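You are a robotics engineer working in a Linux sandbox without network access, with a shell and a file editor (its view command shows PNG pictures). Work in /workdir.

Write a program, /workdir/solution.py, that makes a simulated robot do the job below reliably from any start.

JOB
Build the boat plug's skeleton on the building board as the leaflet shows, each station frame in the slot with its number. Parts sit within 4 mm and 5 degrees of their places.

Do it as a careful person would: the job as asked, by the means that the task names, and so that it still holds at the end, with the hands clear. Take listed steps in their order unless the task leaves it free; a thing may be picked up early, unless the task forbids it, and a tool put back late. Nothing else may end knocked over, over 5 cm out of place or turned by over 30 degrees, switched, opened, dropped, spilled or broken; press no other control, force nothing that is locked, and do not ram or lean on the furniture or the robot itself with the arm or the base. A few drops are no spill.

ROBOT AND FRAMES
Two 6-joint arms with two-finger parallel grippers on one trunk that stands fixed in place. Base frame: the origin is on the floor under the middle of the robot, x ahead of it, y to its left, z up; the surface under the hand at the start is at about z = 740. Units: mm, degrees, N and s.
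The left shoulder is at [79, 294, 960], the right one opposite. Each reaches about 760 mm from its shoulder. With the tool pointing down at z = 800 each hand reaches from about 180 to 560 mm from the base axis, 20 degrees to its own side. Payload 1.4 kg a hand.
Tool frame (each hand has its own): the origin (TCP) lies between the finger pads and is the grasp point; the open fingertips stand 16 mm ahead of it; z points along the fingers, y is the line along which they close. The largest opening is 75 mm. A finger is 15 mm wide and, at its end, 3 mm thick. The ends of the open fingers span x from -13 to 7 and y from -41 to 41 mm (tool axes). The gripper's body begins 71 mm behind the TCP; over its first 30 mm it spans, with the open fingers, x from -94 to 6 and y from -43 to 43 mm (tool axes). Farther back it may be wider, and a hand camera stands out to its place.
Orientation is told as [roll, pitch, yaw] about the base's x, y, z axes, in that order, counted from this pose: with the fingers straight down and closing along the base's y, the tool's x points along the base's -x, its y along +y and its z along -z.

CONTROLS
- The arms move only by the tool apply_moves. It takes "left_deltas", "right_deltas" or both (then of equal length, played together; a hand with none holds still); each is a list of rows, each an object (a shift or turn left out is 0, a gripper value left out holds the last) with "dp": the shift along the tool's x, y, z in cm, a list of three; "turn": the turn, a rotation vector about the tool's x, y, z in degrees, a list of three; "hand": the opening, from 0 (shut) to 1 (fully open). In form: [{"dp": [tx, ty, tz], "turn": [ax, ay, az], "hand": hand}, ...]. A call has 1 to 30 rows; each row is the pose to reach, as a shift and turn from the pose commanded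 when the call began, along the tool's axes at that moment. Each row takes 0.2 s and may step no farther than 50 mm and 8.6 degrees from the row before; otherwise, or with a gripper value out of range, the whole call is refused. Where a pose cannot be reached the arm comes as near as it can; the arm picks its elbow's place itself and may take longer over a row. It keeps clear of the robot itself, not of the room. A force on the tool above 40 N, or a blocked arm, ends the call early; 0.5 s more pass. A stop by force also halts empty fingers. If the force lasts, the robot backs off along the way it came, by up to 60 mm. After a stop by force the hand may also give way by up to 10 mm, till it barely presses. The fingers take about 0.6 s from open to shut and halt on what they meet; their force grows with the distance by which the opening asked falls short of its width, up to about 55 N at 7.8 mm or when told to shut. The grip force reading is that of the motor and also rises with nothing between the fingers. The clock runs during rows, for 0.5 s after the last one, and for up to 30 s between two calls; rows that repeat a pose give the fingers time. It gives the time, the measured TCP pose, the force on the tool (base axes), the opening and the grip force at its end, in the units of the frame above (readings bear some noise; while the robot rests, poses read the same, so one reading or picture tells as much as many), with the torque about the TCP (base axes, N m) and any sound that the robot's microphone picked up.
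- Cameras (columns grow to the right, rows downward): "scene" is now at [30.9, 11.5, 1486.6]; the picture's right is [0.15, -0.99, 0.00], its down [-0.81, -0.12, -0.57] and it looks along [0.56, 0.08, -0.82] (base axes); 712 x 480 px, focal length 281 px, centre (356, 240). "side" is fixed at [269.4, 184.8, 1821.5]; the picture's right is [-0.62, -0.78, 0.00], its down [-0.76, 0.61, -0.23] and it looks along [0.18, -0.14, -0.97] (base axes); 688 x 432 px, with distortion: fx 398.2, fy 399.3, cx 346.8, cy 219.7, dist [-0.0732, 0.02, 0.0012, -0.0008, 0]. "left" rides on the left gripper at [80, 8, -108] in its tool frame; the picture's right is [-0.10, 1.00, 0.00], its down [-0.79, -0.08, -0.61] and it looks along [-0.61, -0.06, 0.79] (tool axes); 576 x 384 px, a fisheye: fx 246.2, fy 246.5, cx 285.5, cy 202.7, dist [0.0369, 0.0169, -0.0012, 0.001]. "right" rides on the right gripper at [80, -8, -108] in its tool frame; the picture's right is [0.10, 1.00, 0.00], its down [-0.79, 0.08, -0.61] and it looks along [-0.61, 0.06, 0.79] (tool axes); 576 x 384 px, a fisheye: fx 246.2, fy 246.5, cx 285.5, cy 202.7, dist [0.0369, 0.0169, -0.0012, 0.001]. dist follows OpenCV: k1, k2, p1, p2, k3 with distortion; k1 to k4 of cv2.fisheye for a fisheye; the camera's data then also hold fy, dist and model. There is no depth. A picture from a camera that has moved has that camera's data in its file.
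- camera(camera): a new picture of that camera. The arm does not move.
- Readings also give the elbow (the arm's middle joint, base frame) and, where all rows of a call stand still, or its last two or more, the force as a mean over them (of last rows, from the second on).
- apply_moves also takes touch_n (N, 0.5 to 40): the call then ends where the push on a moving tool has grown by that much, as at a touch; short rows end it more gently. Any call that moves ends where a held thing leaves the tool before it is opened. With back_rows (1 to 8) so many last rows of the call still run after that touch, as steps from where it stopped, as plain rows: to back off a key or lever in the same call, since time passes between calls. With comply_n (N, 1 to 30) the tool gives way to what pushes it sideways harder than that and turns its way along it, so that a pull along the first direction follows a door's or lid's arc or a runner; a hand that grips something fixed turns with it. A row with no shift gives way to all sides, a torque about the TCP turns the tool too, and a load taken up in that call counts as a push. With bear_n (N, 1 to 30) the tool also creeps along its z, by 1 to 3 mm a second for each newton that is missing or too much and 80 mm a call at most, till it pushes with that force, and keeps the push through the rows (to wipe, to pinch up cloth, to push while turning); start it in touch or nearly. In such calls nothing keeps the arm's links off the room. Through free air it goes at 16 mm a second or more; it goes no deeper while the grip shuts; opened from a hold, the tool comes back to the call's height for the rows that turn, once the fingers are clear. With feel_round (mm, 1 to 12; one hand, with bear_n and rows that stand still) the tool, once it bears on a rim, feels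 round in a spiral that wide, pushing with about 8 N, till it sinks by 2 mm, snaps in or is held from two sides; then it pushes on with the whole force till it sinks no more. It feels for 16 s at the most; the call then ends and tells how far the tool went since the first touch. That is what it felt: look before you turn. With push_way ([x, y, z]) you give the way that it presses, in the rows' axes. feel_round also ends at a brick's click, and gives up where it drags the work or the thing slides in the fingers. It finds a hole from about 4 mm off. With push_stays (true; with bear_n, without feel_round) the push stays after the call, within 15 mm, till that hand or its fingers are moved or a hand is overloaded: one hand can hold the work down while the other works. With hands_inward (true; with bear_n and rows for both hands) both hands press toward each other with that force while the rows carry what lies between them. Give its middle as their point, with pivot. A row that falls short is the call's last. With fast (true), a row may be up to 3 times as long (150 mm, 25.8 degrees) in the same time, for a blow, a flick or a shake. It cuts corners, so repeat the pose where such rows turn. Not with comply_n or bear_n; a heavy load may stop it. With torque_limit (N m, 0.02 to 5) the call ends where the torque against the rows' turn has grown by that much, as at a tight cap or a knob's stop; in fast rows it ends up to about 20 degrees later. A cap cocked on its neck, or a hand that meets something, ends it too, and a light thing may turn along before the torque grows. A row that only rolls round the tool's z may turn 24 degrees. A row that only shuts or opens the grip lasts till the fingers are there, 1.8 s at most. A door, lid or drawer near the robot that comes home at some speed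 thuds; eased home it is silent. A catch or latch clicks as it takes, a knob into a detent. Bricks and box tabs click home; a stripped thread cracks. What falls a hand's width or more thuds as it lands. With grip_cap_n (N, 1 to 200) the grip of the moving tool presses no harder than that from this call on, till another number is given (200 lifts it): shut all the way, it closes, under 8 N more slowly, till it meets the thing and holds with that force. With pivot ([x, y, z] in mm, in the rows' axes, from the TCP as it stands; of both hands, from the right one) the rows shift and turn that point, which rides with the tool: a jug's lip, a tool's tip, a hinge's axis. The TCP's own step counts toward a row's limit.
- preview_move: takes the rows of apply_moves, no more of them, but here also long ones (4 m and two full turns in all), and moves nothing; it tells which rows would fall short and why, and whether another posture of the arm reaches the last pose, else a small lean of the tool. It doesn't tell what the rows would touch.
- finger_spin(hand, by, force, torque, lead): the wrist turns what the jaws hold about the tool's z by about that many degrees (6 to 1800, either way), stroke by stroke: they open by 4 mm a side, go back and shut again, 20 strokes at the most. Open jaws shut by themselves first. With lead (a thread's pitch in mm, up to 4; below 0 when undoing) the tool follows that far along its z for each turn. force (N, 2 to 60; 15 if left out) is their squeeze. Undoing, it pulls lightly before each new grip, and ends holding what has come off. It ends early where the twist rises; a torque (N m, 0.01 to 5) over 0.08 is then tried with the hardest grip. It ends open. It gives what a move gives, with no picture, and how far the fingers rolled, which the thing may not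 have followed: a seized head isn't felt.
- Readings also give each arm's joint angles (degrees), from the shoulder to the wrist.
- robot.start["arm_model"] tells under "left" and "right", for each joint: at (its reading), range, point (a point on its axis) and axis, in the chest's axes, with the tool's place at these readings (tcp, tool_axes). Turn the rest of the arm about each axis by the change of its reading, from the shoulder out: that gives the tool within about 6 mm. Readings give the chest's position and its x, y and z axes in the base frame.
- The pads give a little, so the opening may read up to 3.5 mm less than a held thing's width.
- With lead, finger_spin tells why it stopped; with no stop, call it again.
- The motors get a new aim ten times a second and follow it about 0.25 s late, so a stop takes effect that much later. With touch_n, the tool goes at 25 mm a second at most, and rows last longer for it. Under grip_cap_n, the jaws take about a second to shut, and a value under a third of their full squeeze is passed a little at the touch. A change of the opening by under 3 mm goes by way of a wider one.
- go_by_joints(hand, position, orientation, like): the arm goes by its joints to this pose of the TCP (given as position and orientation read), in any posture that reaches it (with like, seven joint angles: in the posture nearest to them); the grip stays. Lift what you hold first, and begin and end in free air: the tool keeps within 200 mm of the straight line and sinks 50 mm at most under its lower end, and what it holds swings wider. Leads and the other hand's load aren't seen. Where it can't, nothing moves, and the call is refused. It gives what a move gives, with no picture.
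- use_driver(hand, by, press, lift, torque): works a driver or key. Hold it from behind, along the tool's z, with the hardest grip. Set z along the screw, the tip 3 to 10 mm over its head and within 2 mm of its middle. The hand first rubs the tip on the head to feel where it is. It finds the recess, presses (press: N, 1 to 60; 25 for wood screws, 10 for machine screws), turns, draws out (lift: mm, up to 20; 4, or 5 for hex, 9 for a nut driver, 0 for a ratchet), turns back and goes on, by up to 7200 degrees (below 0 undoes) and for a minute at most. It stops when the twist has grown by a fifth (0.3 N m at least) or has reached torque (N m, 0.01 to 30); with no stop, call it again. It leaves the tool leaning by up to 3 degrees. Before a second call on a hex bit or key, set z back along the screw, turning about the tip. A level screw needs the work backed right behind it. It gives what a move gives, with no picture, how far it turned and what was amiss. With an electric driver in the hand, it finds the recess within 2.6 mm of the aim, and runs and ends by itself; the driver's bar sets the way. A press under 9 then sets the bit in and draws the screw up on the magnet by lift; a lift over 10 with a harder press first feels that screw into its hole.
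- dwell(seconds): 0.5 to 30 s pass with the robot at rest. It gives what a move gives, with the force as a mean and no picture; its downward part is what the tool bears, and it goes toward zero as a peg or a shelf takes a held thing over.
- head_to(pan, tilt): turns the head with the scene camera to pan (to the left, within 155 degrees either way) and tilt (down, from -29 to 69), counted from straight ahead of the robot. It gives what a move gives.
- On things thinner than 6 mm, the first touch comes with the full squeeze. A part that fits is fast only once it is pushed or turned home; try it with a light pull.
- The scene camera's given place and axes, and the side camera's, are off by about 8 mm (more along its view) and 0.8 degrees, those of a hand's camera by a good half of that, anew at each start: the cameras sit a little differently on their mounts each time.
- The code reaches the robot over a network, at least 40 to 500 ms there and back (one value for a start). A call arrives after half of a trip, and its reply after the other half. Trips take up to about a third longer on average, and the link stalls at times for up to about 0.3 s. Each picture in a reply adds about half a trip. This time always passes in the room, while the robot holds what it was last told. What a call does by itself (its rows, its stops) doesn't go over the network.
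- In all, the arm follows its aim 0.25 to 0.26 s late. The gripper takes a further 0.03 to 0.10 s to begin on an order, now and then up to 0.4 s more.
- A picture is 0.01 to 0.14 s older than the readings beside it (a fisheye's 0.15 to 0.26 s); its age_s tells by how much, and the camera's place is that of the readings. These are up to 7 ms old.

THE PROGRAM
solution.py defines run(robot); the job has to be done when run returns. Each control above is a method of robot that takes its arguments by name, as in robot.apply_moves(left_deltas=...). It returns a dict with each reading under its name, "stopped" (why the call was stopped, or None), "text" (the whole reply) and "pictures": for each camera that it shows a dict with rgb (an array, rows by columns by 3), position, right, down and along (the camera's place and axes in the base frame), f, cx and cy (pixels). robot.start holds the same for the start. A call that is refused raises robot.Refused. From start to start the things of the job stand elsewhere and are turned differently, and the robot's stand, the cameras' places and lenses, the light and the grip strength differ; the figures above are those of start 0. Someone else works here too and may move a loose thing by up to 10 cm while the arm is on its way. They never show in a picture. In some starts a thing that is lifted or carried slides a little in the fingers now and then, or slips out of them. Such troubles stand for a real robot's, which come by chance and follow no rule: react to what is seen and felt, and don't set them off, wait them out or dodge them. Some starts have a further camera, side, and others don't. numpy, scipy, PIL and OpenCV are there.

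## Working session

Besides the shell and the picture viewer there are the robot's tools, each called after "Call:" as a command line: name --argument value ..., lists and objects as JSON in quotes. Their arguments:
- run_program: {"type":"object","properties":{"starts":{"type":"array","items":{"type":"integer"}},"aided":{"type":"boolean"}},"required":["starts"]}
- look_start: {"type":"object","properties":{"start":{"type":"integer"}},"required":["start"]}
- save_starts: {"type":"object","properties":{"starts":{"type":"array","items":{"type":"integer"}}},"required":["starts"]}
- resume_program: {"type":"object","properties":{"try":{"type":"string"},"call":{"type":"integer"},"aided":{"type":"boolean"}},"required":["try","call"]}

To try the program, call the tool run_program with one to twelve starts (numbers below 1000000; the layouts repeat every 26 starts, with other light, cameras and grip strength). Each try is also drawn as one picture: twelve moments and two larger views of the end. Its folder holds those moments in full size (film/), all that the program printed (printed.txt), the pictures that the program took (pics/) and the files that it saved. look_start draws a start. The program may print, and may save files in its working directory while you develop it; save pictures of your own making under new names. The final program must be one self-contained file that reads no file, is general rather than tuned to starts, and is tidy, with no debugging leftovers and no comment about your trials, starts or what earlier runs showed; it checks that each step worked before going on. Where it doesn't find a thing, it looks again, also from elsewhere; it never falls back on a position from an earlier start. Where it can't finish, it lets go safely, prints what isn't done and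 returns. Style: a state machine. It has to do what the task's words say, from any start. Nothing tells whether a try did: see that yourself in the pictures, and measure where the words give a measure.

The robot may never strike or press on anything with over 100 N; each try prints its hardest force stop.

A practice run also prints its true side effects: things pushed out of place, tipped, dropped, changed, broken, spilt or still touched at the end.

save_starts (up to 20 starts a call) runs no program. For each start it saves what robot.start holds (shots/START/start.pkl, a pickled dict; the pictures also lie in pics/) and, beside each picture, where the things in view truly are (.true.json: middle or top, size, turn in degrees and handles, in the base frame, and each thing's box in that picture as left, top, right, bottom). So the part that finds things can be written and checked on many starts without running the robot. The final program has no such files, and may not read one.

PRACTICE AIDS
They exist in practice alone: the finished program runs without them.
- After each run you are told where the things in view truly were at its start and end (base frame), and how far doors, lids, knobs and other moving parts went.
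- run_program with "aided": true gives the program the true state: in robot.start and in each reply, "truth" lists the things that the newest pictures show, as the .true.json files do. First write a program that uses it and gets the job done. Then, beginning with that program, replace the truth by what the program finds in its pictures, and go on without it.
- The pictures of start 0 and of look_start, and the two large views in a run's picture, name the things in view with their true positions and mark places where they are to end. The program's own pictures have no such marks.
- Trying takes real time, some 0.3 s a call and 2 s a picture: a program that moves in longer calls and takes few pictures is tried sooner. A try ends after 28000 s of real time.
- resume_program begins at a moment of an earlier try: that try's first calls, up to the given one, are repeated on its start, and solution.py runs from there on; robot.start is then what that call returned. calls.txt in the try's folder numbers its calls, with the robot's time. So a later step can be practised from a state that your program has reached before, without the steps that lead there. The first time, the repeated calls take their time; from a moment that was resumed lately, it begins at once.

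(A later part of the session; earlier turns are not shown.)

```bash
cd /workdir && cat src/g_plan.py
```

```text
# ---------------------------------------------------------------------------
# Parts, grips and planning
# ---------------------------------------------------------------------------

X_AXIS, Y_AXIS, Z_AXIS = np.eye(3)
ALL_ROUND = range(-180, 180, 10)
PAD = np.array([0.0, 0.0, 9.0])
FULL_OPENING, MEETING_GAP = 75.0, 110.0
GAPS = (2, 6, 12, 24)
GAP_COSTS = np.array([np.inf, 7, 2.5, 0.5, 0])


class Setback(Exception):
    """Something did not go as planned."""


@dataclasses.dataclass
class Grips:
    """Ways to hold a part: the tool's pose on the part before and after the fingers close."""

    entry: np.ndarray
    hold: np.ndarray
    width: np.ndarray
    opening: np.ndarray
    cost: np.ndarray

    def __getitem__(self, index):
        return Grips(*(field[index] for field in vars(self).values()))

    @staticmethod
    def joined(some):
        return Grips(*(np.concatenate(field) for field in zip(*(vars(grips).values() for grips in some))))


def grips_at(shape, pinches, angles=ALL_ROUND, rooms=(22,)):
    """Grips round some pinches (point, closing axis, width, cost) at which only the pads meet the part.

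    The fingers come open by each of `rooms` beyond the width.
    """
    found = []
    for (point, axis, width, cost), sign, room in itertools.product(pinches, (1, -1), rooms):
        ahead = -X_AXIS if axis[2] else -UP
        R = np.c_[np.cross(sign * axis, ahead), sign * axis, ahead] @ about(1, np.array(angles))
        holds, opening = pose(point - R @ PAD, R), min(width + room, FULL_OPENING)
        x, y, z = np.moveaxis(carry(inv(holds), shape.cloud(10 if len(rooms) == 1 else 3)), -1, 0)
        back, outer = (np.interp(z, FINGER[:, 0], FINGER[:, k]) for k in (1, 3))
        fingers = (z < 17) & (x < 7) & (x > back - 1) & (np.abs(y) > width / 2 + 3) & (np.abs(y) < opening / 2 + outer + 1)
        palm = ((z < -50) & (x > -102) & (x < 15)) | ((z < -82) & (x > 0) & (x < 108))
        holds = holds[~(fingers | palm).any(1)]
        found.append(Grips(holds, holds, *np.outer((width, opening, cost + (22 - room) / 4), np.ones(len(holds)))))
    return Grips.joined(found)


def askew(grips, T, turns):
    """Grips that come at a free-standing part a little off square; it turns to the pads as they close."""
    pads = grips.hold[:, :3, :] @ np.r_[PAD, 1]
    upright = np.tile(T[2, :3], (len(pads), 1))
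    level = unit(np.cross(grips.hold[:, :3, 1], upright))
    variants = []
    for axes, angle in [(upright, a) for a in turns] + [(level, a) for a in (-21, -14, -7, 7, 14, 21)]:
        R = Rotation.from_rotvec(axes * angle, degrees=True).as_matrix()
        entry = pose(pads - (R @ pads[..., None])[..., 0], R) @ grips.hold
        wider, cost = (0.7 * abs(angle), abs(angle) / 5) if axes is upright else (0, angle ** 2 / 50)
        variants.append(dataclasses.replace(grips, entry=entry, cost=grips.cost + 3 + cost,
                                            opening=np.minimum(grips.opening + wider, FULL_OPENING)))
    return Grips.joined(variants)


class Part:
    """A part of the kit. `pose` is where it was last seen; `depth` is how far it goes into its seat.

    Its `grips` can put it into the seat; its `spare_grips` only pick it up when it has fallen over.
    """

    def __init__(self, name, shape, colour, depth, pinches, spare_pinches, angles=ALL_ROUND):
        self.name, self.shape, self.colour, self.depth = name, shape, colour, depth
        self.grips = grips_at(shape, pinches, angles)
        self.spare_grips = grips_at(shape, spare_pinches, rooms=(22, 9))
        self.foot = shape.vertices[shape.vertices[:, 2] < 0.1]
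        self.slender, self.flat = shape.high[1] > 100, pinches[0][2] < 20
        self.pose, self.slotted, self.seated, self.fallen = None, False, False, False
        self.failed_entries, self.misses = [], 0

    def slide(self, distance):
        """The step by which a slender part slides along its own length."""
        bend = STRINGER_BEND * (self.shape is STRINGER)
        return np.array([-bend * distance ** 2, distance, 0, 0, 0, math.degrees(2 * bend * distance)])

    def distrust(self, grips):
        """What these grips cost for being like some that have failed."""
        return sum(4 * (np.abs(grips.entry - entry) < (0.3, 0.3, 0.3, 10)).all((1, 2)) for entry in self.failed_entries)


def make_frame(k):
    faces = (-3.5, 3.5)
    lobe = side_notch(k)[0] - KEEL_GAP / 2
    spare = [((0, y, 10), X_AXIS, 60, 0) for y in faces]
    spare += [((s * (KEEL_GAP + lobe) / 2, y, 60), X_AXIS, lobe, 3) for s in (1, -1) for y in faces]
    spare += [((x, 0, z), Y_AXIS, 12, 2) for x, z in ((0, 12), (-38, 29), (38, 29), (-18, 58), (18, 58))]
    pinches = [((x, 0, z), Y_AXIS, 12, abs(x) / 3) for x in (0, -12, 12, -24, 24) for z in (33, 43)]
    return Part(f"frame {k + 1}", FRAMES[k], "brown", 17, pinches, spare)


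def make_strips():
    """The two stringers and the keel batten."""
    stops, leans, faces = np.arange(-124, 125, 4), range(-60, 61, 5), (-3, 3)
    across = {y: unit(np.array([1, 2 * STRINGER_BEND * y, 0])) for y in stops}
    pinches = [((-STRINGER_BEND * y * y, y, z), across[y], 12, abs(y) / 20 + (z - 9)) for y in stops for z in (9, 11.5)]
    spare = [((x - STRINGER_BEND * y * y, y, 7), Z_AXIS, 14, abs(y) / 20) for y in stops[::6] for x in faces]
    strips = [Part("stringer", STRINGER, "pine", 31, pinches, spare, leans) for _ in range(2)]
    pinches = [((0, y, z), X_AXIS, 12, abs(y) / 20 + (z - 12) / 3) for y in stops for z in (12, 17) if abs(y) + 8 * z < 230]
    heights = {y: np.interp(y, *BATTEN_TOP.T) for y in (-110, -80, -55, -5, 34, 60, 85, 110)}
    spare = [((x, y, h / 2), Z_AXIS, h, abs(y) / 20) for y, h in heights.items() for x in faces]
    spare += [((0, y, 6), X_AXIS, 12, abs(y) / 20) for y in heights]
    return strips + [Part("keel batten", BATTEN, "mahogany", 28, pinches, spare, leans)]


def make_parts():
    faces = (-3.5, 3.5)
    bow = Part("bow block", BOW, "green", 17, [((0, -8.1, z), Y_AXIS, 50, abs(z - 36) / 4) for z in (34, 38, 43)],
               [((0, y, 9), X_AXIS, 27.6, 0) for y in (-6, 6)] + [((x, 0, 9), Y_AXIS, 34, 0) for x in (-5, 5)]
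               + [((0, 8, 33), Z_AXIS, 66, 4)])
    stern = Part("stern block", STERN, "green", 17,
                 [((x, 0, z), Y_AXIS, 30, abs(x) / 10) for x in (0, -20, 20) for z in (36, 44)],
                 [((0, y, 9), X_AXIS, 50, 0) for y in (-6, 6)] + [((0, y, 33), Z_AXIS, 65, 4) for y in (-4, 4)]
                 + [((x, 0, z), Y_AXIS, 30, 1) for x, z in ((0, 11), (-36, 30), (36, 30))])
    rudder = Part("rudder", RUDDER, "blue", 12, [((0, y, z), X_AXIS, 12, abs(y) / 8) for y in (3, 8) for z in (18, 26)],
                  [((x, 11, 21), Z_AXIS, 42, 0) for x in faces] + [((x, 0, 7), Y_AXIS, 37.8, 0) for x in faces])
    fin = Part("fin", FIN, "red", 12, [((0, y, z), X_AXIS, 12, abs(y) / 8) for y in (0, -12, 12, 24) for z in (22, 32)],
               [((x, y, 27.5), Z_AXIS, 55, abs(y) / 20) for x in faces for y in (-2, 12, 26)])
    return [bow, stern, *map(make_frame, range(len(FRAMES))), *make_strips(), rudder, fin]


@dataclasses.dataclass(eq=False)
class Step:
    """A place to fill with one of some parts. It is told in the frame of the board, or of the part in `base`."""

    choice: list
    place: np.ndarray
    base: "Step" = None
    filled: Part = None


def make_steps(parts):
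    """The leaflet's steps in their order."""
    bow, stern, *frames, first, second, batten, rudder, fin = parts
    notch, keel = SLOT_FLOOR + SIDE_NOTCH, Step([batten], pose((0, 0, SLOT_FLOOR + KEEL_NOTCH)))
    return [Step([bow], pose((0, BOW_POCKET, SLOT_FLOOR))), Step([stern], pose((0, STERN_POCKET, SLOT_FLOOR))),
            *(Step([frame], pose((0, y, SLOT_FLOOR))) for frame, y in zip(frames, STATIONS)),
            Step([first, second], pose((55.9, -1.3, notch), (0, 0, -2.97))),
            Step([first, second], pose((-55.9, -1.3, notch), (0, 0, 182.97))),
            keel, Step([rudder], pose((0, np.mean(RUDDER_PINS), 14)), keel),
            Step([fin], pose((0, np.mean(FIN_PINS), 28)), keel)]


class Obstacles:
    """Height maps of what stands on the table, grown by each of the gaps."""

    def __init__(self, things):
        top = np.zeros(GRID_SIZE, np.float32)
        for shape, T in things:
            points = carry(T, shape.cloud(1.5 if shape is not LEAFLET else 4))
            np.maximum.at(top, cells(points), points[:, 2].astype(np.float32))
        self.heights = np.dstack([grown(top, gap) + gap for gap in GAPS])

    def room(self, points, floor=TABLE + 0.9):
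        """For each cloud of points, how many of the gaps it keeps."""
        clear = (points[..., 2:] > self.heights[cells(points)]).all(-2).sum(-1)
        return clear * (points[..., 2].min(-1) > floor)


def body_room(points):
    """As Obstacles.room, for the robot's own deck and the feet of its arms."""
    x, y, z = points[..., 0], np.abs(points[..., 1]), points[..., 2]
    deck = np.maximum.reduce([x - 166, y - 436, z - 852])
    feet = np.maximum(np.hypot(x - 60, y - 300) - 62, z - 1040)
    return np.searchsorted(GAPS, np.minimum(deck, feet).min(-1))


def lift_height(part, T, tools):
    """How far the tool rises from a grip to have its tips above the part, or the part out of its seat."""
    top = carry(T, part.shape.vertices)[:, 2].max()
    return np.maximum(top - tools[..., 2, :] @ (0, 0, 16, 1) + 16, part.depth + 14)


def hovering(part, T, tools):
    """The poses, clear of the part, from which the open fingers go straight on to these."""
    return backed(tools, np.minimum(lift_height(part, T, tools) / np.maximum(-tools[..., 2, 2], 0.1), 90))


def lean_of(T):
    """The angle between a tool's or a camera's z and straight down."""
    return np.degrees(np.arccos(np.clip(-T[..., 2, 2], -1, 1)))


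def reach_costs(calibration, part, T, tools):
    """What it costs the arm to get to these tool poses; infinite where it cannot."""
    postures, margin = calibration.joints(tools)
    for clear in (shifted(tools, UP * lift_height(part, T, tools)[..., None]), hovering(part, T, tools)):
        margin = np.minimum(margin, calibration.joints(clear)[1] + 2)
    lean, gaze = lean_of(tools), lean_of(tools @ calibration.nominal)
    cost = 0.4 * np.maximum(14 - margin, 0) + 0.03 * lean + 0.3 * np.maximum(lean - 42, 0) + 0.08 * np.maximum(gaze - 52, 0)
    cost += 0.02 * np.maximum(54 - postures[..., 2], 0) ** 2
    return np.where((margin > 3) & (lean < 82), cost, np.inf)


def with_room(cost, calibration, tools, openings, obstacles):
    """The costs of some tool poses, with those of tight room round the gripper added."""
    for opening in np.unique(openings[np.isfinite(cost)]):
        cloud = gripper_cloud(opening)
        chosen = np.flatnonzero(np.isfinite(cost) & (openings == opening))
        for some in np.array_split(chosen, 1 + len(chosen) // 200):
            as_read = forward(calibration.side, calibration.joints(tools[some])[0])
            cost[some] += GAP_COSTS[obstacles.room(carry(tools[some], cloud))]
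            cost[some] += GAP_COSTS[body_room(carry(as_read, cloud))] / 2
    return cost


@dataclasses.dataclass
class Plan:
    """One move of a part: to its seat (`final`), to a spot on the table, or into the other hand's `next_grip`."""

    cost: float
    hand: str
    part: Part
    grip: Grips
    target: np.ndarray
    final: bool = False
    next_grip: Grips = None


def cheapest(plans):
    return min((plan for plan in plans if plan and np.isfinite(plan.cost)), key=lambda plan: plan.cost, default=None)


class Planner:
    """Chooses the hand and grip for a part and, where one grip will not do, a way to change grips."""

    RELAY_COST, MEETING_COST = 14, 36

    def __init__(self, calibrations, part, goal, obstacles, area):
        self.calibrations, self.part, self.goal = calibrations, part, goal
        self.obstacles, self.area = obstacles, area

    def leaving(self, hand, grips, T):
        calibration, tools = self.calibrations[hand], T @ grips.hold
        return with_room(reach_costs(calibration, self.part, T, tools), calibration, tools,
                         np.minimum(grips.width + 12, grips.opening), self.obstacles)

    def taking(self, hand, grips, T):
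        calibration, tools = self.calibrations[hand], T @ grips.entry
        cost = grips.cost + self.part.distrust(grips) + reach_costs(calibration, self.part, T, tools)
        return with_room(cost, calibration, tools, grips.opening, self.obstacles)

    def plan(self):
        """The cheapest plan from where the part lies, or None."""
        part, best = self.part, None
        choices = [part.grips]
        if not part.slotted and not part.fallen:
            turns = () if part.shape is BOW else (-40, -20, 20, 40)
            choices.append(askew(part.grips[::3 if part.slender else 1], part.pose, turns))
        for grips in choices + [part.spare_grips] * part.fallen:
            if best is None or best.cost > 2.5 * self.RELAY_COST:
                takings = {hand: (grips, self.taking(hand, grips, part.pose)) for hand in SIDES}
                best = cheapest([best, self.onward(takings, grips is not part.spare_grips)])
        return best

    def onward(self, takings, to_seat):
        """The cheapest plan that starts with one of these grips, given for each hand with their costs."""
        takings = {hand: (grips[np.isfinite(cost)], cost[np.isfinite(cost)])
                   for hand, (grips, cost) in takings.items() if np.isfinite(cost).any()}
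        best = cheapest(self.seatings(takings)) if to_seat else None
        for least, plans in ((self.RELAY_COST + 4, self.relays), (self.MEETING_COST + 8, self.meetings)):
            if takings and (best is None or best.cost > least):
                best = cheapest([best, *plans(takings)])
        return best

    def seatings(self, takings):
        for hand, (grips, cost) in takings.items():
            cost = cost + self.leaving(hand, grips, self.goal)
            yield Plan(cost.min(), hand, self.part, grips[cost.argmin()], self.goal, True)

    def spots(self):
        """Upright poses of the part on free table, with the cost of tight room."""
        (x0, y0), (x1, y1) = self.area
        shape = self.part.shape
        grid = np.stack(np.meshgrid(np.arange(x0, x1, 10), np.arange(y0, y1, 20), np.arange(0, 360, 15)), -1).reshape(-1, 3)
        poses = pose(np.c_[grid[:, :2], np.full(len(grid), TABLE)], about(2, grid[:, 2] + yaw_of(self.goal)))
        corners = carry(poses, list(itertools.product(*zip(shape.low, shape.high))))[..., :2]
        poses = poses[((corners > (x0, y0)) & (corners < (x1, y1))).all((1, 2))]
        poses = np.random.default_rng(0).permutation(poses)[:5000]
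        room = np.concatenate([self.obstacles.room(carry(some, shape.cloud(10)), 0)
                               for some in np.array_split(poses, 20)])
        return poses[room > 1], 1.5 * GAP_COSTS[room[room > 1]]

    @staticmethod
    def shortlist(grips, cost, count=18):
        """The cheapest grips, mixed from those that face one way and the other."""
        facing = np.round(grips.hold[:, :3, 1] * 0.8) @ (1, 3, 9) + 27 * np.round(grips.hold[:, :3, 2] * 1.3) @ (1, 5, 25)
        order = np.argsort(cost)
        rank = np.array([np.sum(facing[order[:n]] == facing[k]) for n, k in enumerate(order[:600])])
        chosen = order[:600][np.argsort(cost[order[:600]] + 0.8 * rank)[:count]]
        chosen = chosen[np.isfinite(cost[chosen])]
        return grips[chosen], cost[chosen]

    def relays(self, takings):
        part, (spots, spot_cost) = self.part, self.spots()
        firsts = {hand: self.shortlist(*taking) for hand, taking in takings.items()}
        seconds = {hand: self.shortlist(part.grips, part.grips.cost + self.leaving(hand, part.grips, self.goal))
                   for hand in SIDES}
        seconds = {hand: choice for hand, choice in seconds.items() if len(choice[1])}
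        if not seconds or not len(spots):
            return []
        rough = spot_cost + sum(
            np.min([(cost + reach_costs(self.calibrations[hand], part, spots[0], spots[:, None] @ grips.hold)).min(1)
                    for hand, (grips, cost) in choices.items()], 0) for choices in (firsts, seconds))
        plans = []
        for n in np.argsort(rough)[:60]:
            if not np.isfinite(rough[n]) or (plans and rough[n] + self.RELAY_COST > min(p.cost for p in plans)):
                break
            rest = min((cost - grips.cost + self.taking(hand, grips, spots[n])).min()
                       for hand, (grips, cost) in seconds.items())
            for hand, (grips, cost) in firsts.items():
                cost = cost + self.leaving(hand, grips, spots[n]) + rest + spot_cost[n] + self.RELAY_COST
                plans.append(Plan(cost.min(), hand, part, grips[cost.argmin()], spots[n]))
        return plans

    def meetings(self, takings):
        """Plans that pass the part to the other hand in the air."""
        part = self.part
        standing = np.where(lean_of(part.grips.hold) < 45, self.RELAY_COST + 6, np.inf)
        for hand, taking in takings.items():
            seconds = part.grips[::7 if part.slender else 1]
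            rest = part.grips.cost + np.minimum(self.leaving(OTHER_HAND[hand], part.grips, self.goal), standing)
            rest = rest[::7 if part.slender else 1]
            seconds, rest = seconds[np.isfinite(rest)], rest[np.isfinite(rest)]
            clouds = carry(seconds.hold, gripper_cloud(seconds.opening[0]))
            firsts, costs = self.shortlist(*taking, 10)
            for n, cost in enumerate(costs):
                grip = firsts[n]
                held = cKDTree(carry(grip.hold, gripper_cloud(round(grip.width + 5))))
                apart = held.query(clouds, distance_upper_bound=30)[0].min(1)
                wrists = np.linalg.norm((backed(seconds.hold, 170) - backed(grip.hold, 170))[:, :3, 3], axis=1)
                close = 2 * GAP_COSTS[np.searchsorted(GAPS, apart - 4) * (wrists > 200)]
                yield self.meeting(hand, grip, *self.shortlist(seconds, cost + rest + close + self.MEETING_COST))

    def meeting(self, hand, grip, seconds, costs):
        """The best place for one hand to hold the part out, and the other to take it by one of `seconds`."""
        giver, taker = self.calibrations[hand], self.calibrations[OTHER_HAND[hand]]
        draws = np.random.default_rng(0).uniform((270, -90, 890, -85, -60, -170), (420, 90, 990, 30, 50, 60), (1500, 6))
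        tools = tool_pose(draws[:, :3], draws[:, 3:] * (giver.side, 1, giver.side))
        poses, others = tools @ inv(grip.hold), (tools @ inv(grip.hold))[:, None] @ seconds.hold

        def strain(calibration, T):
            margin = np.minimum(calibration.joints(T)[1], calibration.joints(backed(T, MEETING_GAP))[1] + 5)
            return np.where(margin > 8, 0.3 * np.maximum(25 - margin, 0) + (lean_of(T) / 40) ** 2, np.inf)

        def way_in(calibration, T):
            return np.linspace(park_posture(calibration.side), calibration.joints(backed(T, MEETING_GAP))[0], 10)

        total = costs + strain(giver, tools)[:, None] + strain(taker, others)
        for n, k in zip(*np.unravel_index(np.argsort(total, axis=None)[:60], total.shape)):
            if not np.isfinite(total[n, k]):
                break
            points = np.r_[carry(poses[n], self.part.shape.cloud(10)), carry(tools[n], gripper_cloud(FULL_OPENING)),
                           carry(others[n, k], gripper_cloud(FULL_OPENING))]
            sides = ((giver, tools[n]), (taker, others[n, k]))
            gap = min(arms_gap(a.side, way_in(a, A), b.joints(B)[0]).min() for (a, A), (b, B) in (sides, sides[::-1]))
            if gap > 0 and min(self.obstacles.room(points), body_room(points)) == len(GAPS):
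                return Plan(total[n, k], hand, self.part, grip, poses[n], next_grip=seconds[k])
        return None
```

```bash
cd /workdir && cat src/i_bench.py
```

```text
# ---------------------------------------------------------------------------
# What is known of the table, and the views that keep it up to date
# ---------------------------------------------------------------------------

class Bench:
    """The things on the table. The board, as first seen, sets the frame for all the rest."""

    def __init__(self):
        self.parts = make_parts()
        self.frames = [part for part in self.parts if part.shape in FRAMES]
        self.steps = make_steps(self.parts)
        self.board, self.leaflet, self.area = None, None, None
        self.racks, self.unread_racks = [], []

    def things(self, *without):
        """All that has a known place, as (shape, pose)."""
        things = [(BOARD, self.board), (LEAFLET, self.leaflet), *((RACK, T) for T in self.racks),
                  *((FULL_RACK, T) for T in self.unread_racks),
                  *((part.shape, part.pose) for part in self.parts if part not in without)]
        return [(shape, T) for shape, T in things if T is not None and shape not in without]

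    def obstacles(self, *without):
        return Obstacles(self.things(*without))

    def skeleton(self):
        """The board with the parts that stand fast in it, in its own frame; and all the other things."""
        steps = [step for step in self.steps if step.filled and not step.filled.slender and not step.base]
        return ([(BOARD, SAME)] + [(step.filled.shape, step.place) for step in steps],
                self.things(BOARD, *(step.filled for step in steps)))

    def place(self, step):
        """A step's place in the board's frame."""
        return step.base.place @ step.place if step.base else step.place

    def goal(self, step):
        """Where a step's part has to go, given where its base truly sits."""
        return (step.base.filled.pose if step.base else self.board) @ step.place

    def loose(self):
        """The parts that are neither in the skeleton nor in a rack."""
        return [part for part in self.parts if not part.seated and not part.slotted
                and (part not in self.frames or len(self.racks) * len(RACK_SLOTS) == len(self.frames))]

    def in_place(self, step, part):
        off = between(self.board @ self.place(step), part.pose)
        return np.linalg.norm(off[:3]) < 3.2 and np.linalg.norm(off[3:]) < 4

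    def seat(self, part):
        """Counts a part as seated if it sits in an open place of its own; tells whether it does."""
        for step in self.steps:
            if part in step.choice and not step.filled and self.in_place(step, part):
                step.filled, part.seated, part.slotted, part.fallen = part, True, False, False
                break
        return part.seated

    def covered(self, step):
        """Whether other parts rest on this step's."""
        beneath = not step.filled.slender and not step.base
        return any(other.base is step or (beneath and other.filled.slender) for other in self.steps if other.filled)

    def likely_poses(self, part, views, around=None):
        """Where some views show the colour of a lost part: anywhere within reach, or around a point."""
        traces = [Traces(view, part.colour, self.things(part)) for view in views]
        low, high = np.c_[self.area + ((-30, -60), (70, 60)), (TABLE, TABLE + 150)]
        if around is not None:
            low, high = np.maximum(low, around - 60), np.minimum(high, around + 60)
        return likely_poses(part.shape, traces, low, high)

    def pinpoint(self, part, views, guesses):
        """The pose, near one of the guesses or turned over from it, that best lays the part on the views; or None."""
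        shape, others, tried, results = part.shape, self.things(part), [], []
        turn = 2.5 if part.slender else 5
        for T in [half_turned(shape, T, axis) for T in guesses for axis in (0 * UP, *np.eye(3))]:
            points = carry(T, shape.cloud(10))
            if len(tried) == 12 or any(tree.query(points)[0].max() < 6 for tree in tried):
                continue
            tried.append(cKDTree(carry(T, shape.cloud(3))))
            for size in (1, 0.5, 0.25):
                spread, scores = spread_at(spread_of(4, 4, 4, turn, 6, turn) * size ** 2, pose(-shape.middle)), []
                for view in views[::1 if size != 0.5 else -1]:
                    fit = view.fit([(shape, SAME)], T, spread, others)
                    if fit.score > 0.3:
                        T, spread = fit.place, np.linalg.inv((fit.stiffness + np.linalg.inv(fit.cov)) / 2)
                    scores.append((fit.score * fit.count, fit.count))
            found, count = np.sum(scores, 0)
            results.append((found / (count + 30), T))
        score, T = max(results, key=lambda r: r[0], default=(0, None))
        return T if score > 0.4 else None


class View:
    """A picture from a camera whose pose is known."""

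    SPACING, GOOD_SCORE = 1.5, 0.5

    def __init__(self, bench, picture, camera):
        self.bench, self.picture, self.camera, self.placed = bench, picture, camera, False

    def foreground(self):
        """What rides with the camera, as (shape, pose in the camera)."""
        return []

    def doubt(self, T):
        """The spread that the camera's own uncertainty adds to a pose."""
        return spread_of(1, 1, 1.5, 0.4, 0.4, 0.4)

    def fit(self, bodies, T, spread, others):
        """Fits bodies that lie about at T, among other things; also gives their pose on the table."""
        back = inv(self.camera)
        others = [(shape, back @ B) for shape, B in others] + self.foreground()
        fit = Fit(self.picture, bodies, back @ T, spread + self.doubt(T), others, back[:3, 2], self.SPACING)
        fit.place = self.camera @ fit.pose
        return fit

    def top_view(self, things):
        return TopView(self.picture, self.camera, things + [(shape, self.camera @ T) for shape, T in self.foreground()])

    def fit_part(self, part, T, spread):
        """Fits one part. A slender one is slid along its length if its ends are not where they should be."""
        fits = []
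        for distance in sorted(range(-104, 105, 8), key=abs):
            fit = self.fit([(part.shape, SAME)], nudged(T, part.slide(distance)), spread, self.bench.things(part))
            backing = fit.backing(part.slide(1)) if part.slender and fit.score > 0.35 else 0
            if not fits and not 0 < backing < 0.6:
                return fit
            fits.append((fit.score + 0.5 * backing - abs(distance) / 1000, fit))
        return max(fits, key=lambda f: f[0])[1]

    def fit_standing(self, part, T, shift):
        return self.fit_part(part, T, table_spread(T, shift, shift * (0.5 if part.slender else 2.5)))

    def confirm(self, part):
        """The fit of a part about where it was last seen, or None if it is not there."""
        if part.fallen:
            fits = [self.fit_part(part, part.pose, spread_at(spread_of(1, 1, 1, 1, 1, 1), pose(-part.shape.middle)))]
        else:
            fits = [self.fit_standing(part, part.pose, 3)]
            if part.shape not in FRAMES and not (part.slender and fits[0].score > self.GOOD_SCORE):
                fits.append(self.fit_standing(part, half_turned(part.shape, part.pose), 3))
        fit = max(fits, key=lambda f: f.score * min(1, f.count / 25))
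        return fit if fit.score > self.GOOD_SCORE - 0.15 * part.fallen and fit.count > 15 else None

    def seek(self, part, top_view):
        """The fit of a part wherever the picture shows it, or None."""
        fits = [(overlap, self.fit_standing(part, T, 4)) for overlap, T in top_view.candidates(part.shape, part.colour)]
        fits = [(overlap + fit.score, fit) for overlap, fit in fits if fit.score > self.GOOD_SCORE and fit.count > 15]
        merit, fit = max(fits, key=lambda f: f[0], default=(0, None))
        return fit if merit > 1.1 else None

    def find(self, parts):
        """Brings the poses of the standing ones of these parts up to date; gives back those not shown."""
        missing = []
        for part in (part for part in parts if not part.fallen):
            fit = self.confirm(part) if part.pose is not None else None
            if fit:
                part.pose = put_down(part.shape, fit.place)
            else:
                missing.append(part)
        for part in sorted(missing, key=lambda p: -np.prod(np.sort(p.shape.high - p.shape.low)[1:])):
            fit = self.seek(part, self.top_view(self.bench.things(*missing)))
            if fit:
                part.pose = put_down(part.shape, fit.place)
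                missing.remove(part)
        return missing


class HeadView(View):
    """A picture of the head's camera, placed by the board in it."""

    def __init__(self, bench, link):
        picture = link.picture("scene")
        super().__init__(bench, picture, picture.told)
        poses = [bench.board] if bench.board is not None else [
            T for _, T in self.top_view([]).candidates(BOARD, "wood", most=2)]
        bodies, others = bench.skeleton()
        fits = [self.fit(bodies, T, table_spread(T, 12, 2), others) for T in poses]
        fit = max(fits, key=lambda f: f.score, default=None)
        if fit and fit.score > (0.8 if bench.board is None else 0.5):
            if bench.board is None:
                bench.board = levelled(fit.place)
            self.camera, self.placed = bench.board @ inv(fit.pose), True

    def doubt(self, T):
        if self.placed:
            return super().doubt(T)
        return spread_at(spread_of(5, 5, 9, 0.6, 0.6, 0.6), inv(self.camera) @ T)

    def find_leaflet(self):
        guess = self.bench.board @ pose((150, 0, 0))
        fit = self.fit([(LEAFLET, SAME)], guess, spread_of(40, 80, 1, 0.5, 0.5, 10), self.bench.things())
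        self.bench.leaflet = levelled(fit.place) if fit.score > 0.3 else self.bench.board @ pose((100, 0, 0))

    def find_area(self):
        """The part of the table on which things may be stood: from its near edge to the board."""
        bench = self.bench
        x, y, _ = np.array([carry(T, shape.middle) for shape, T in bench.things(LEAFLET)]).T
        near = self.top_view([]).near_edge(x.min()) + 15
        bench.area = np.array([(near, y.min() - 70), (bench.board[0, 3] + 60, y.max() + 70)])

    def find_racks(self):
        bench = self.bench
        bodies = [(RACK, SAME)] + [(FRAMES[1], slot) for slot in RACK_SLOTS]
        while len(bench.racks) + len(bench.unread_racks) < len(FRAMES) / len(RACK_SLOTS):
            fits = [self.fit(bodies, T, table_spread(T, 6, 10), bench.things())
                    for _, T in self.top_view(bench.things()).candidates(FULL_RACK, "wood")]
            fit = max(fits, key=lambda f: f.score, default=None)
            if fit is None or fit.score < 0.35:
                return False
            turn = 180 * round(yaw_of(inv(bench.board) @ fit.place) / 180)
            bench.unread_racks.append(nudged(levelled(fit.place), (0, 0, 0, 0, 0, turn)))
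        return True


class HandView(View):
    """A picture of a hand's camera. What it shows of fixed things corrects the arm's calibration."""

    SPACING = 2.5

    def __init__(self, bench, arm, neighbour):
        self.arm, self.neighbour = arm, neighbour
        self.calibration, self.posture = arm.calibration, arm.posture
        self.width, self.beside = round(arm.width), neighbour.shapes()
        self.calibration.arrive(self.posture)
        super().__init__(bench, arm.link.picture(arm.hand), self.calibration.camera(self.posture))

    def gripper(self):
        return [(shape, inv(self.calibration.mount())) for shape in gripper_shapes(self.width)]

    def foreground(self):
        shapes = self.gripper() + [(shape, inv(self.camera) @ T) for shape, T in self.beside]
        return shapes + ([(self.arm.load.shape, self.arm.held)] if self.arm.load else [])

    def sight(self, T):
        return lambda state: inv(self.calibration.camera(self.posture, state)) @ T

    def doubt(self, T):
        if self.placed:
            return spread_of(0.2, 0.2, 0.2, 0.1, 0.1, 0.1)
        return self.calibration.expect(self.sight(T))[2]

    def learn(self, sight, fit):
        self.calibration.learn(sight, fit)
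        self.camera = self.calibration.camera(self.posture)

    def learn_from(self, fit):
        """Takes in the fit of a thing on the table; gives where the thing then lies."""
        self.learn(self.sight(self.camera @ fit.guess), fit)
        return self.camera @ fit.pose

    def sight_fingers(self):
        def sight(state):
            return inv(self.calibration.mount(state))

        guess, _, spread = self.calibration.expect(sight)
        (fingers, _), body = self.gripper()
        fit = Fit(self.picture, [(fingers, SAME)], guess, spread, [body], self.camera[2, :3], 2)
        if fit.score > 0.4:
            self.learn(sight, fit)

    def sight_board(self, pressed=False):
        """Places the camera by the board. An arm that presses is bent, and learns nothing from it."""
        bench = self.bench
        bend = spread_at(spread_of(3, 3, 4, 0.7, 0.7, 0.7), inv(self.camera) @ bench.board) * pressed
        bodies, others = bench.skeleton()
        if self.neighbour.load:
            others.append((self.neighbour.load.shape, self.neighbour.load_pose))
        fit = self.fit(bodies, bench.board, bend, others)
        if fit.score < 0.5 or fit.count < 60:
            return False
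        if pressed:
            self.camera, self.placed = bench.board @ inv(fit.pose), True
        else:
            self.learn_from(fit)
        return True

    def fit_load(self, held, spread):
        back = inv(self.camera)
        others = self.gripper() + [(shape, back @ T) for shape, T in self.bench.things()]
        return Fit(self.picture, [(self.arm.load.shape, SAME)], held, spread, others, back[:3, 2], 2)

    def sight_load(self):
        """Measures how the load sits in the fingers; tells whether it is seen there.

        A flat part is seen edge-on, which tells little of its place between the pads: there the
        picture overrules what is known only if it plainly shows that the part has slid.
        """
        arm = self.arm
        for shift, turn in ((0.15, 0.1) if arm.load.flat else (2, 1.5), (6, 6)):
            fit = self.fit_load(arm.held, arm.slack(shift, turn))
            if fit.score > 0.35:
                arm.held = fit.pose
                return True
        return False

    def sight_cocked_load(self):
        """Measures a thick part that was taken askew; tells whether it has failed to turn square to the pads."""
        arm = self.arm
        askew = between(SAME, arm.grip.hold @ inv(arm.grip.entry))
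        if arm.load.flat or np.abs(askew).max() < 1:
            return False
        spread = arm.slack(2, 1.5) + np.outer(askew, askew) / 25
        fits = [self.fit_load(nudged(arm.held, share * askew), spread) for share in (0, 0.5, 1)]
        arm.held = max(fits, key=lambda f: f.score).pose
        return abs(arm.hold[:3, 1] @ arm.grip.hold[:3, 1]) < math.cos(math.radians(3))

    def sight_neighbours_load(self, T, doubt=0.0):
        """The pose of the other arm's load, which should lie at T, give or take that arm's own doubt; or None."""
        arm = self.neighbour
        for shift, turn in ((3, 2.5), (8, 8)):
            fit = self.fit_part(arm.load, T, arm.slack(shift, turn) + doubt)
            if fit.score > 0.5:
                return fit.place
        return None

    def sight_seated(self, part, seat):
        """Measures where a part sits that has only the play of its seat; tells whether it is seen there."""
        guess = nudged(seat, between(seat, part.pose) * (0, part.slender, 0, 0, 0, 0))
        spread = spread_of(0.6, 1.5, 0.7, 0.3, 2, 0.3) if part.slender else spread_of(0.7, 1.5, 0.8, 1.5, 1.5, 1.5)
        fit = self.fit([(part.shape, SAME)], guess, spread, self.bench.things(part))
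        seen = fit.score > 0.45 and fit.count > 20
        if seen:
            part.pose = fit.place
        return seen

    def read_rack(self, rack):
        """Tells the frames in a rack apart by their outlines."""
        bench = self.bench
        others = [(shape, T) for shape, T in bench.things() if T is not rack]
        bodies = [(RACK, SAME)] + [(FRAMES[1], slot) for slot in RACK_SLOTS]
        place = levelled(self.fit(bodies, rack, table_spread(rack, 2, 1), others).place)
        unknown = [part for part in bench.frames if part.pose is None and not part.seated]
        shapes = [FRAMES[1]] * len(RACK_SLOTS)
        for _ in range(2):
            standing = [(shape, place @ slot) for shape, slot in zip(shapes, RACK_SLOTS)]
            scores = np.array([[self.fit([(part.shape, SAME)], T, table_spread(T, 1, 0.5),
                                         others + [(RACK, place)] + standing[:n] + standing[n + 1:]).score
                                for part in unknown] for n, (_, T) in enumerate(standing)])
            slots, chosen = linear_sum_assignment(scores, maximize=True)
            shapes = [unknown[k].shape for k in chosen]
        if scores[slots, chosen].min() < 0.5:
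            return False
        for slot, k in zip(RACK_SLOTS, chosen):
            unknown[k].pose, unknown[k].slotted = place @ slot, True
        bench.racks.append(place)
        bench.unread_racks = [T for T in bench.unread_racks if T is not rack]
        return True
```

```bash
cd /workdir && cat src/a_geom.py src/c_parts.py src/e_arm.py
```

```text
import contextlib
import copy
import dataclasses
import functools
import itertools
import math

import cv2
import numpy as np
from scipy.optimize import linear_sum_assignment
from scipy.spatial import cKDTree
from scipy.spatial.transform import Rotation

# ---------------------------------------------------------------------------
# Poses (4 x 4 matrices, mm and degrees)
# ---------------------------------------------------------------------------

DOWN = np.diag([-1.0, 1.0, -1.0])
UP = np.array([0.0, 0.0, 1.0])
SAME = np.eye(4)


def unit(v):
    return v / (np.linalg.norm(v, axis=-1, keepdims=True) + 1e-12)


def rot(vector):
    return cv2.Rodrigues(np.radians(np.asarray(vector, float)))[0]


def rotvec(matrix):
    return np.degrees(Rotation.from_matrix(matrix[:3, :3]).as_rotvec())


def pose(position=(0, 0, 0), turn=(0, 0, 0)):
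    """A pose from a position and a rotation vector or matrix; or a stack of them."""
    T = np.zeros(np.shape(position)[:-1] + (4, 4))
    T[..., :3, :3] = rot(turn) if np.ndim(turn) == 1 else turn
    T[..., :3, 3] = position
    T[..., 3, 3] = 1
    return T


def inv(T):
    return np.linalg.inv(T)


def carry(T, points):
    """Points moved by a pose, or by each of a stack of poses."""
    moved = np.asarray(points, float) @ np.swapaxes(T[..., :3, :3], -1, -2)
    return moved + (T[:3, 3] if T.ndim == 2 else T[..., None, :3, 3])


def nudged(T, step):
    """T shifted and turned along its own axes."""
    return T @ pose(step[:3], step[3:])


def between(A, B):
    """The step, along A's axes, that nudges A to B."""
    D = inv(A) @ B
    return np.r_[D[:3, 3], rotvec(D)]


def shifted(T, shift):
    return pose(shift) @ T


def backed(T, distance):
    """A tool pose, or a stack of them, drawn back along the fingers."""
    return T @ pose(-UP * np.asarray(distance, float)[..., None])


def yaw_of(T):
    return math.degrees(math.atan2(T[1, 0] - T[0, 1], T[0, 0] + T[1, 1]))


def tilt_of(T):
    return math.degrees(math.acos(np.clip(T[2, 2], -1, 1)))


# ---------------------------------------------------------------------------
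# The kit. Each part's own axes are those of the board when it is in its place: y runs from
# the bow to the stern, z is up, and the origin lies in the middle of the part's foot.
# ---------------------------------------------------------------------------

TABLE = 740.0
SLOT_FLOOR, BOARD_TOP = 17.6, 34.3
RACK_FLOOR, RACK_TOP, RACK_PITCH = 9.0, 23.3, 50.0
SHOULDER, SIDE_NOTCH, KEEL_NOTCH, KEEL_GAP = 19.0, 40.9, 52.9, 13.5
STATIONS = 135.0 - 54.0 * np.arange(6)
FRAME_SIZES = ((66.7, 66.7), (74.8, 73.4), (77.4, 80.7), (74.7, 80.7), (66.2, 76.7), (52.4, 70.4))
BOW_POCKET, STERN_POCKET = -185.0, 183.0
FIN_PINS, RUDDER_PINS, PIN_HEIGHT = (-25.0, 15.0), (134.6, 152.5), 12.0
STRINGER_BEND = 9.55e-4
BATTEN_TOP = np.array([(-166.5, 14), (-48.5, 28), (41, 28), (121.5, 14), (166.5, 14)])


def hull_section(half_width, height, angles):
    """Points (x, z) of the superellipse that all sections of the hull follow."""
    power = 2 / 2.54
    return np.c_[half_width * np.sign(np.cos(angles)) * np.abs(np.cos(angles)) ** power,
                 SHOULDER + (height - SHOULDER) * np.abs(np.sin(angles)) ** power]


def side_notch(k):
    """The x of the inner and the outer wall of a frame's notch for a stringer."""
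    from_widest = abs(STATIONS[k] - 27)
    middle, gap = 56.65 - 9.6e-4 * from_widest ** 2, 13.8 + 0.026 * from_widest
    return middle - gap / 2, middle + gap / 2


def frame_shape(k):
    (half_width, height), walls = FRAME_SIZES[k], side_notch(k)
    keel, inner, outer = (math.acos((x / half_width) ** 1.27) for x in (KEEL_GAP / 2, *walls))
    half = [(30, 0), (30, SHOULDER), *hull_section(half_width, height, np.linspace(0, outer, 5)),
            (walls[1], SIDE_NOTCH), (walls[0], SIDE_NOTCH),
            *hull_section(half_width, height, np.linspace(inner, keel, 5)), (KEEL_GAP / 2, KEEL_NOTCH)]
    return Shape([plate(half + [(-x, z) for x, z in half[::-1]], 1, 12, "brown")])


def block_shape(sections, tenon):
    rings = [[(x, y, z) for x, z in hull_section(half_width, height, np.linspace(0, math.pi, 15))]
             for y, half_width, height in sections]
    return Shape([(rings, "green"), box((-tenon[0], tenon[0]), (-tenon[1], tenon[1]), (0, SHOULDER), "green")])


def stringer_shape():
    return Shape([([[(x - STRINGER_BEND * y * y, y, z) for x, z in ((-6.15, 0), (6.15, 0), (6.15, 14), (-6.15, 14))]
                    for y in np.linspace(-165.4, 165.4, 13)], "pine")])


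def batten_shape():
    profile = [(166.5, 0), (-166.5, 0), *BATTEN_TOP]
    corners = np.arange(6) * math.pi / 3
    pins = [([[(2.6 * math.cos(a), y + 2.6 * math.sin(a), z) for a in corners] for z in (foot, foot + PIN_HEIGHT)],
             "steel") for places, foot in ((FIN_PINS, 28), (RUDDER_PINS, 14)) for y in places]
    return Shape([plate(profile, 0, 12, "mahogany")] + pins)


def blade_shape(half_length, top_front, height, colour):
    outline = [(half_length, 0), (-half_length, 0), (-half_length, 13.7), (top_front, height), (half_length, height)]
    return Shape([plate(outline, 0, 12, colour)])


def board_shape():
    wall, levels = 41.9, (SLOT_FLOOR, BOARD_TOP)
    solids = [box((-74.8, 74.4), (-234.7, 234.7), (0, SLOT_FLOOR), "pine"),
              box((-40, 40), (-217, 213), (1, SLOT_FLOOR + 0.05), "pit")]
    holes = [(BOW_POCKET, 17.4, 14.35), *((y, 6.32, 30.25) for y in STATIONS[::-1]), (STERN_POCKET, 15.45, 25.3)]
    reached = -219
    for y, half_length, half_width in holes:
        along = (y - half_length, y + half_length)
        solids += [box((-wall, wall), (reached, along[0]), levels, "pine"),
                   box((-wall, -half_width), along, levels, "pine"), box((half_width, wall), along, levels, "pine")]
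        reached = along[1]
    return Shape(solids + [box((-wall, wall), (reached, 215), levels, "pine")])


BOARD = board_shape()
RACK = Shape([box((-54.9, 54.9), (-74.8, 74.8), (0, 8.4), "pit"), box((-41.7, 41.7), (-70.5, 70.5), (8.4, RACK_TOP), "pit")])
FULL_RACK = Shape([box((-55, 55), (-75, 75), (0, 12), "pit"),
                   plate([(70, 25), (70, 55), (40, 82), (-40, 82), (-70, 55), (-70, 25)], 1, 112, "brown")])
RACK_SLOTS = [pose((0, y, RACK_FLOOR)) for y in (-RACK_PITCH, 0, RACK_PITCH)]
LEAFLET = Shape([plate([(0, 0), (134, 265), (137, 264), (3, 0)], 1, 420, "paper")])
FRAMES = [frame_shape(k) for k in range(6)]
STERN = block_shape(((-15.1, 57.1, 67), (15.1, 49.9, 62)), (25, 15))
BOW = block_shape(((17, 36.9, 67.2), (0.3, 30.1, 64.4), (-16.5, 21.1, 58.6), (-33.2, 9.9, 49.6)), (13.8, 17))
STRINGER, BATTEN = stringer_shape(), batten_shape()
FIN, RUDDER = blade_shape(35.9, -11.9, 55, "red"), blade_shape(18.9, -2.7, 42, "blue")


# ---------------------------------------------------------------------------
# The arms: kinematics, and what lies between their readings and the truth
# ---------------------------------------------------------------------------

SIDES, OTHER_HAND = {"left": 1, "right": -1}, {"left": "right", "right": "left"}
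UPPER_ARM, FOREARM, WRIST_LINK = 264.0, math.hypot(245, 60), 74.0
FOREARM_BEND = math.atan2(60, 245)
WRIST_TO_TCP = np.array([44.0, 0.0, 166.3])
JOINT_LOW = np.array([-148, -88, 33, -88, 2, -118.0])
JOINT_HIGH = np.array([173, 118, 165, 88, 178, 118.0])
# Sections of a finger: z, the x of its back, and how far its inner and outer faces stand from the pad.
FINGER = np.array([(-49.3, -63, 2.9, 23.7), (-18.8, -36.6, 1.5, 11), (-10, -28, 0.6, 7.5), (16, -6, 0, 2.9)])
HAND_BALLS = np.array([(-44, 0, -85, 80), (-44, 0, -160, 55), (72, 0, -112, 40), (-10, 0, -20, 50.0)])


def about(axis, degrees):
    """Rotation matrices about one of the three axes, for any array of angles."""
    angle = np.radians(degrees)
    i, j = (axis + 1) % 3, (axis + 2) % 3
    R = np.zeros(np.shape(angle) + (3, 3))
    R[..., axis, axis] = 1
    R[..., i, i] = R[..., j, j] = np.cos(angle)
    R[..., j, i] = np.sin(angle)
    R[..., i, j] = -R[..., j, i]
    return R


def arm_links(side, q):
    """The shoulder, elbow, wrist and hand points, and the tool's pose, at joint angles q (..., 6)."""
    A = about(2, -side * q[..., 0])
    points = [A @ (20, 0, 0) + (60, 300 * side, 960)]
    for k, zero, link in ((1, 0, (0, 0, UPPER_ARM)), (2, 90, (245, 0, 60)), (3, 90, (0, 0, -WRIST_LINK))):
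        A = A @ about(1, q[..., k] - zero)
        points.append(points[-1] + A @ link)
    A = A @ about(0, side * (q[..., 4] - 90)) @ about(2, side * q[..., 5]) @ DOWN
    return np.stack(points, -2), pose(points[-1] + A @ WRIST_TO_TCP, A)


def forward(side, q):
    return arm_links(side, q)[1]


def arms_gap(side, q, other):
    """The least distance between one arm at postures q and the other arm, both taken as balls."""
    centres = []
    for s, posture in ((side, q), (-side, other)):
        points, tool = arm_links(s, posture)
        links = [points[..., :3, :] * share + points[..., 1:, :] * (1 - share) for share in (0, 0.33, 0.67)]
        centres.append(np.concatenate(links + [carry(tool, HAND_BALLS[:, :3])], -2))
    radii = np.r_[np.full(9, 50), HAND_BALLS[:, 3]]
    apart = np.linalg.norm(centres[0][..., None, :] - centres[1][..., None, :, :], axis=-1)
    return (apart - radii - radii[:, None]).min((-2, -1))


def joint_margin(q):
    return np.minimum(q - JOINT_LOW, JOINT_HIGH - q).min(-1)


def joints_for(side, T):
    """Joint angles for tool poses; the elbow comes out overstretched where one is too far."""
    x, y, z = np.moveaxis(T[..., :3, 3] - T[..., :3, :3] @ WRIST_TO_TCP - (60, 300 * side, 960), -1, 0)
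    swing = np.arctan2(y, x)
    M = about(2, -np.degrees(swing)) @ T[..., :3, :3] @ DOWN
    pitch = np.arctan2(M[..., 0, 2], M[..., 2, 2])
    out, z = np.hypot(x, y) + WRIST_LINK * np.sin(pitch) - 20, z + WRIST_LINK * np.cos(pitch)
    fold = (out ** 2 + z ** 2 - UPPER_ARM ** 2 - FOREARM ** 2) / (2 * UPPER_ARM * FOREARM)
    elbow = np.arccos(np.clip(fold, -1, 1))
    lean = np.arctan2(out, z) - np.arctan2(FOREARM * np.sin(elbow), UPPER_ARM + FOREARM * np.cos(elbow))
    elbow = elbow + FOREARM_BEND
    return np.degrees(np.stack([-side * swing, lean, elbow, pitch - lean - elbow + math.pi,
                                math.pi / 2 - side * np.arcsin(np.clip(M[..., 1, 2], -1, 1)),
                                side * np.arctan2(M[..., 1, 0], M[..., 1, 1])], -1))


def tool_pose(position, angles):
    return pose(position, Rotation.from_euler("xyz", angles, degrees=True).as_matrix() @ DOWN)


def park_pose(side):
    """Where an arm waits, out of the head camera's view of the table: position and orientation."""
    return [200, 500 * side, 990], [0, 0, 50 * side]


def park_posture(side):
    return joints_for(side, tool_pose(*park_pose(side)))


def read_pose(reply, hand):
    return tool_pose(reply[hand + "_position"], reply[hand + "_orientation"])


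class Calibration:
    """A Kalman filter for one arm's errors, in the frame that the board sets.

    Its state: joint offsets (6), offsets that belong to the present posture (6), sag under the
    arm's weight (4), the shift of the arm's foot (3) and of the camera on its mount (6).
    """

    LOCAL = np.array([0.08, 0.1, 0.15, 0.2, 0.2, 0.2])
    BORNE = np.array([[1.5, 1, 1], [0, 1, 1], [0, 0, 1], [0, 0, 1]])

    def __init__(self, side, mount):
        self.side, self.nominal = side, mount
        self.state = np.zeros(25)
        self.state[12:16] = -0.04, -0.35, -0.15, -0.8
        self.cov = spread_of(1.3, 1.2, 1.5, 2, 2, 3, *self.LOCAL, 0.1, 0.2, 0.3, 0.4,
                             12, 12, 4, 4.5, 3.5, 5, 0.4, 0.4, 0.4)
        self.posture = None

    def errors(self, q, state):
        """How far the true joint angles lie from the read ones."""
        points, tool = arm_links(self.side, q)
        masses = np.stack([points[..., 1, :], points[..., 2, :], tool[..., :3, :] @ (-44, 0, -120, 1)], -2)
        levers = self.BORNE @ masses - self.BORNE.sum(1)[:, None] * points
        across = about(2, -self.side * q[..., 0])[..., 1]
        axes = np.stack([across] * 3 + [self.side * unit(np.cross(tool[..., :3, 2], across))], -2)
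        torques = (levers[..., 1] * axes[..., 0] - levers[..., 0] * axes[..., 1]) / 100
        return state[:6] + state[6:12] + (state[12:16] * torques) @ np.eye(4, 6, 1)

    def tool(self, q, state=None):
        """The tool's true pose at the read joint angles q."""
        x = self.state if state is None else state
        return shifted(forward(self.side, q + self.errors(q, x)), x[16:19])

    def joints(self, T):
        """The joint readings at which the tool truly has pose T, and how far they are from their limits."""
        true = joints_for(self.side, shifted(T, -self.state[16:19]))
        q = true - self.errors(true - self.state[:6], self.state)
        return q, np.minimum(joint_margin(q), true[..., 2] - JOINT_LOW[2])

    def mount(self, state=None):
        x = self.state if state is None else state
        return pose(x[19:22], x[22:25]) @ self.nominal

    def camera(self, q, state=None):
        return self.tool(q, state) @ self.mount(state)

    def arrive(self, q):
        """Forgets what belonged to the last posture, as far as the arm has left it."""
        if self.posture is not None:
            keep = np.ones(25)
            keep[6:12] = math.exp(-0.1 - np.linalg.norm(q - self.posture) / 40)
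            self.state *= keep
            self.cov *= np.outer(keep, keep)
            self.cov[6:12, 6:12] += np.diag(self.LOCAL ** 2 * (1 - keep[6:12] ** 2))
        self.posture = q

    def expect(self, sight):
        """Where `sight(state)` should lie in the camera, how that hangs on the state, and its spread."""
        guess = sight(self.state)
        J = np.array([between(guess, sight(self.state + 0.01 * e)) for e in np.eye(25)]).T / 0.01
        return guess, J, J @ self.cov @ J.T + 1e-4 * np.eye(6)

    def learn(self, sight, fit):
        """Takes in a fit, whose starting spread also held that of the seen thing's own pose."""
        J, spread = self.expect(sight)[1], np.linalg.inv(fit.stiffness)
        gain = self.cov @ J.T @ fit.stiffness
        own = J @ gain @ fit.step
        self.state += gain @ fit.step
        for _ in range(2):
            self.state += gain @ (own - between(fit.guess, sight(self.state)))
        self.cov -= gain @ (spread - fit.cov) @ gain.T


@functools.lru_cache(64)
def gripper_shapes(width):
    """The fingers, and the body above them, at an opening in mm."""
    fingers = [([[(6, s * (width / 2 + inner), z), (6, s * (width / 2 + outer), z),
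                  (back, s * (width / 2 + 0.4 * inner + 0.6 * outer), z), (back, s * (width / 2 + inner), z)]
                 for z, back, inner, outer in FINGER], "black") for s in (1, -1)]
    roots = [([[(8, s * (width / 2 + 1), z), (8, s * (width / 2 + 29), z),
                (back, s * (width / 2 + 29), z), (back, s * (width / 2 + 1), z)]
               for z, back in ((-48, -64), (-62, -96), (-72, -96))], "black") for s in (1, -1)]
    span = max(48, width / 2 + 29)
    body = [box((-96, 9), (-span, span), (-100, -58), "black"), box((-80, -8), (-36, 36), (-200, -100), "black")]
    return Shape(fingers), Shape(roots + body)


@functools.lru_cache(64)
def gripper_cloud(width):
    """Points on the gripper and its camera, for clearance checks."""
    fingers, body = gripper_shapes(width)
    camera = Shape([box((64, 98), (-24, 24), (-126, -92), "black"), box((0, 70), (-14, 14), (-135, -115), "black")])
    return np.concatenate([fingers.cloud(5), body.cloud(16), camera.cloud(10)])
```

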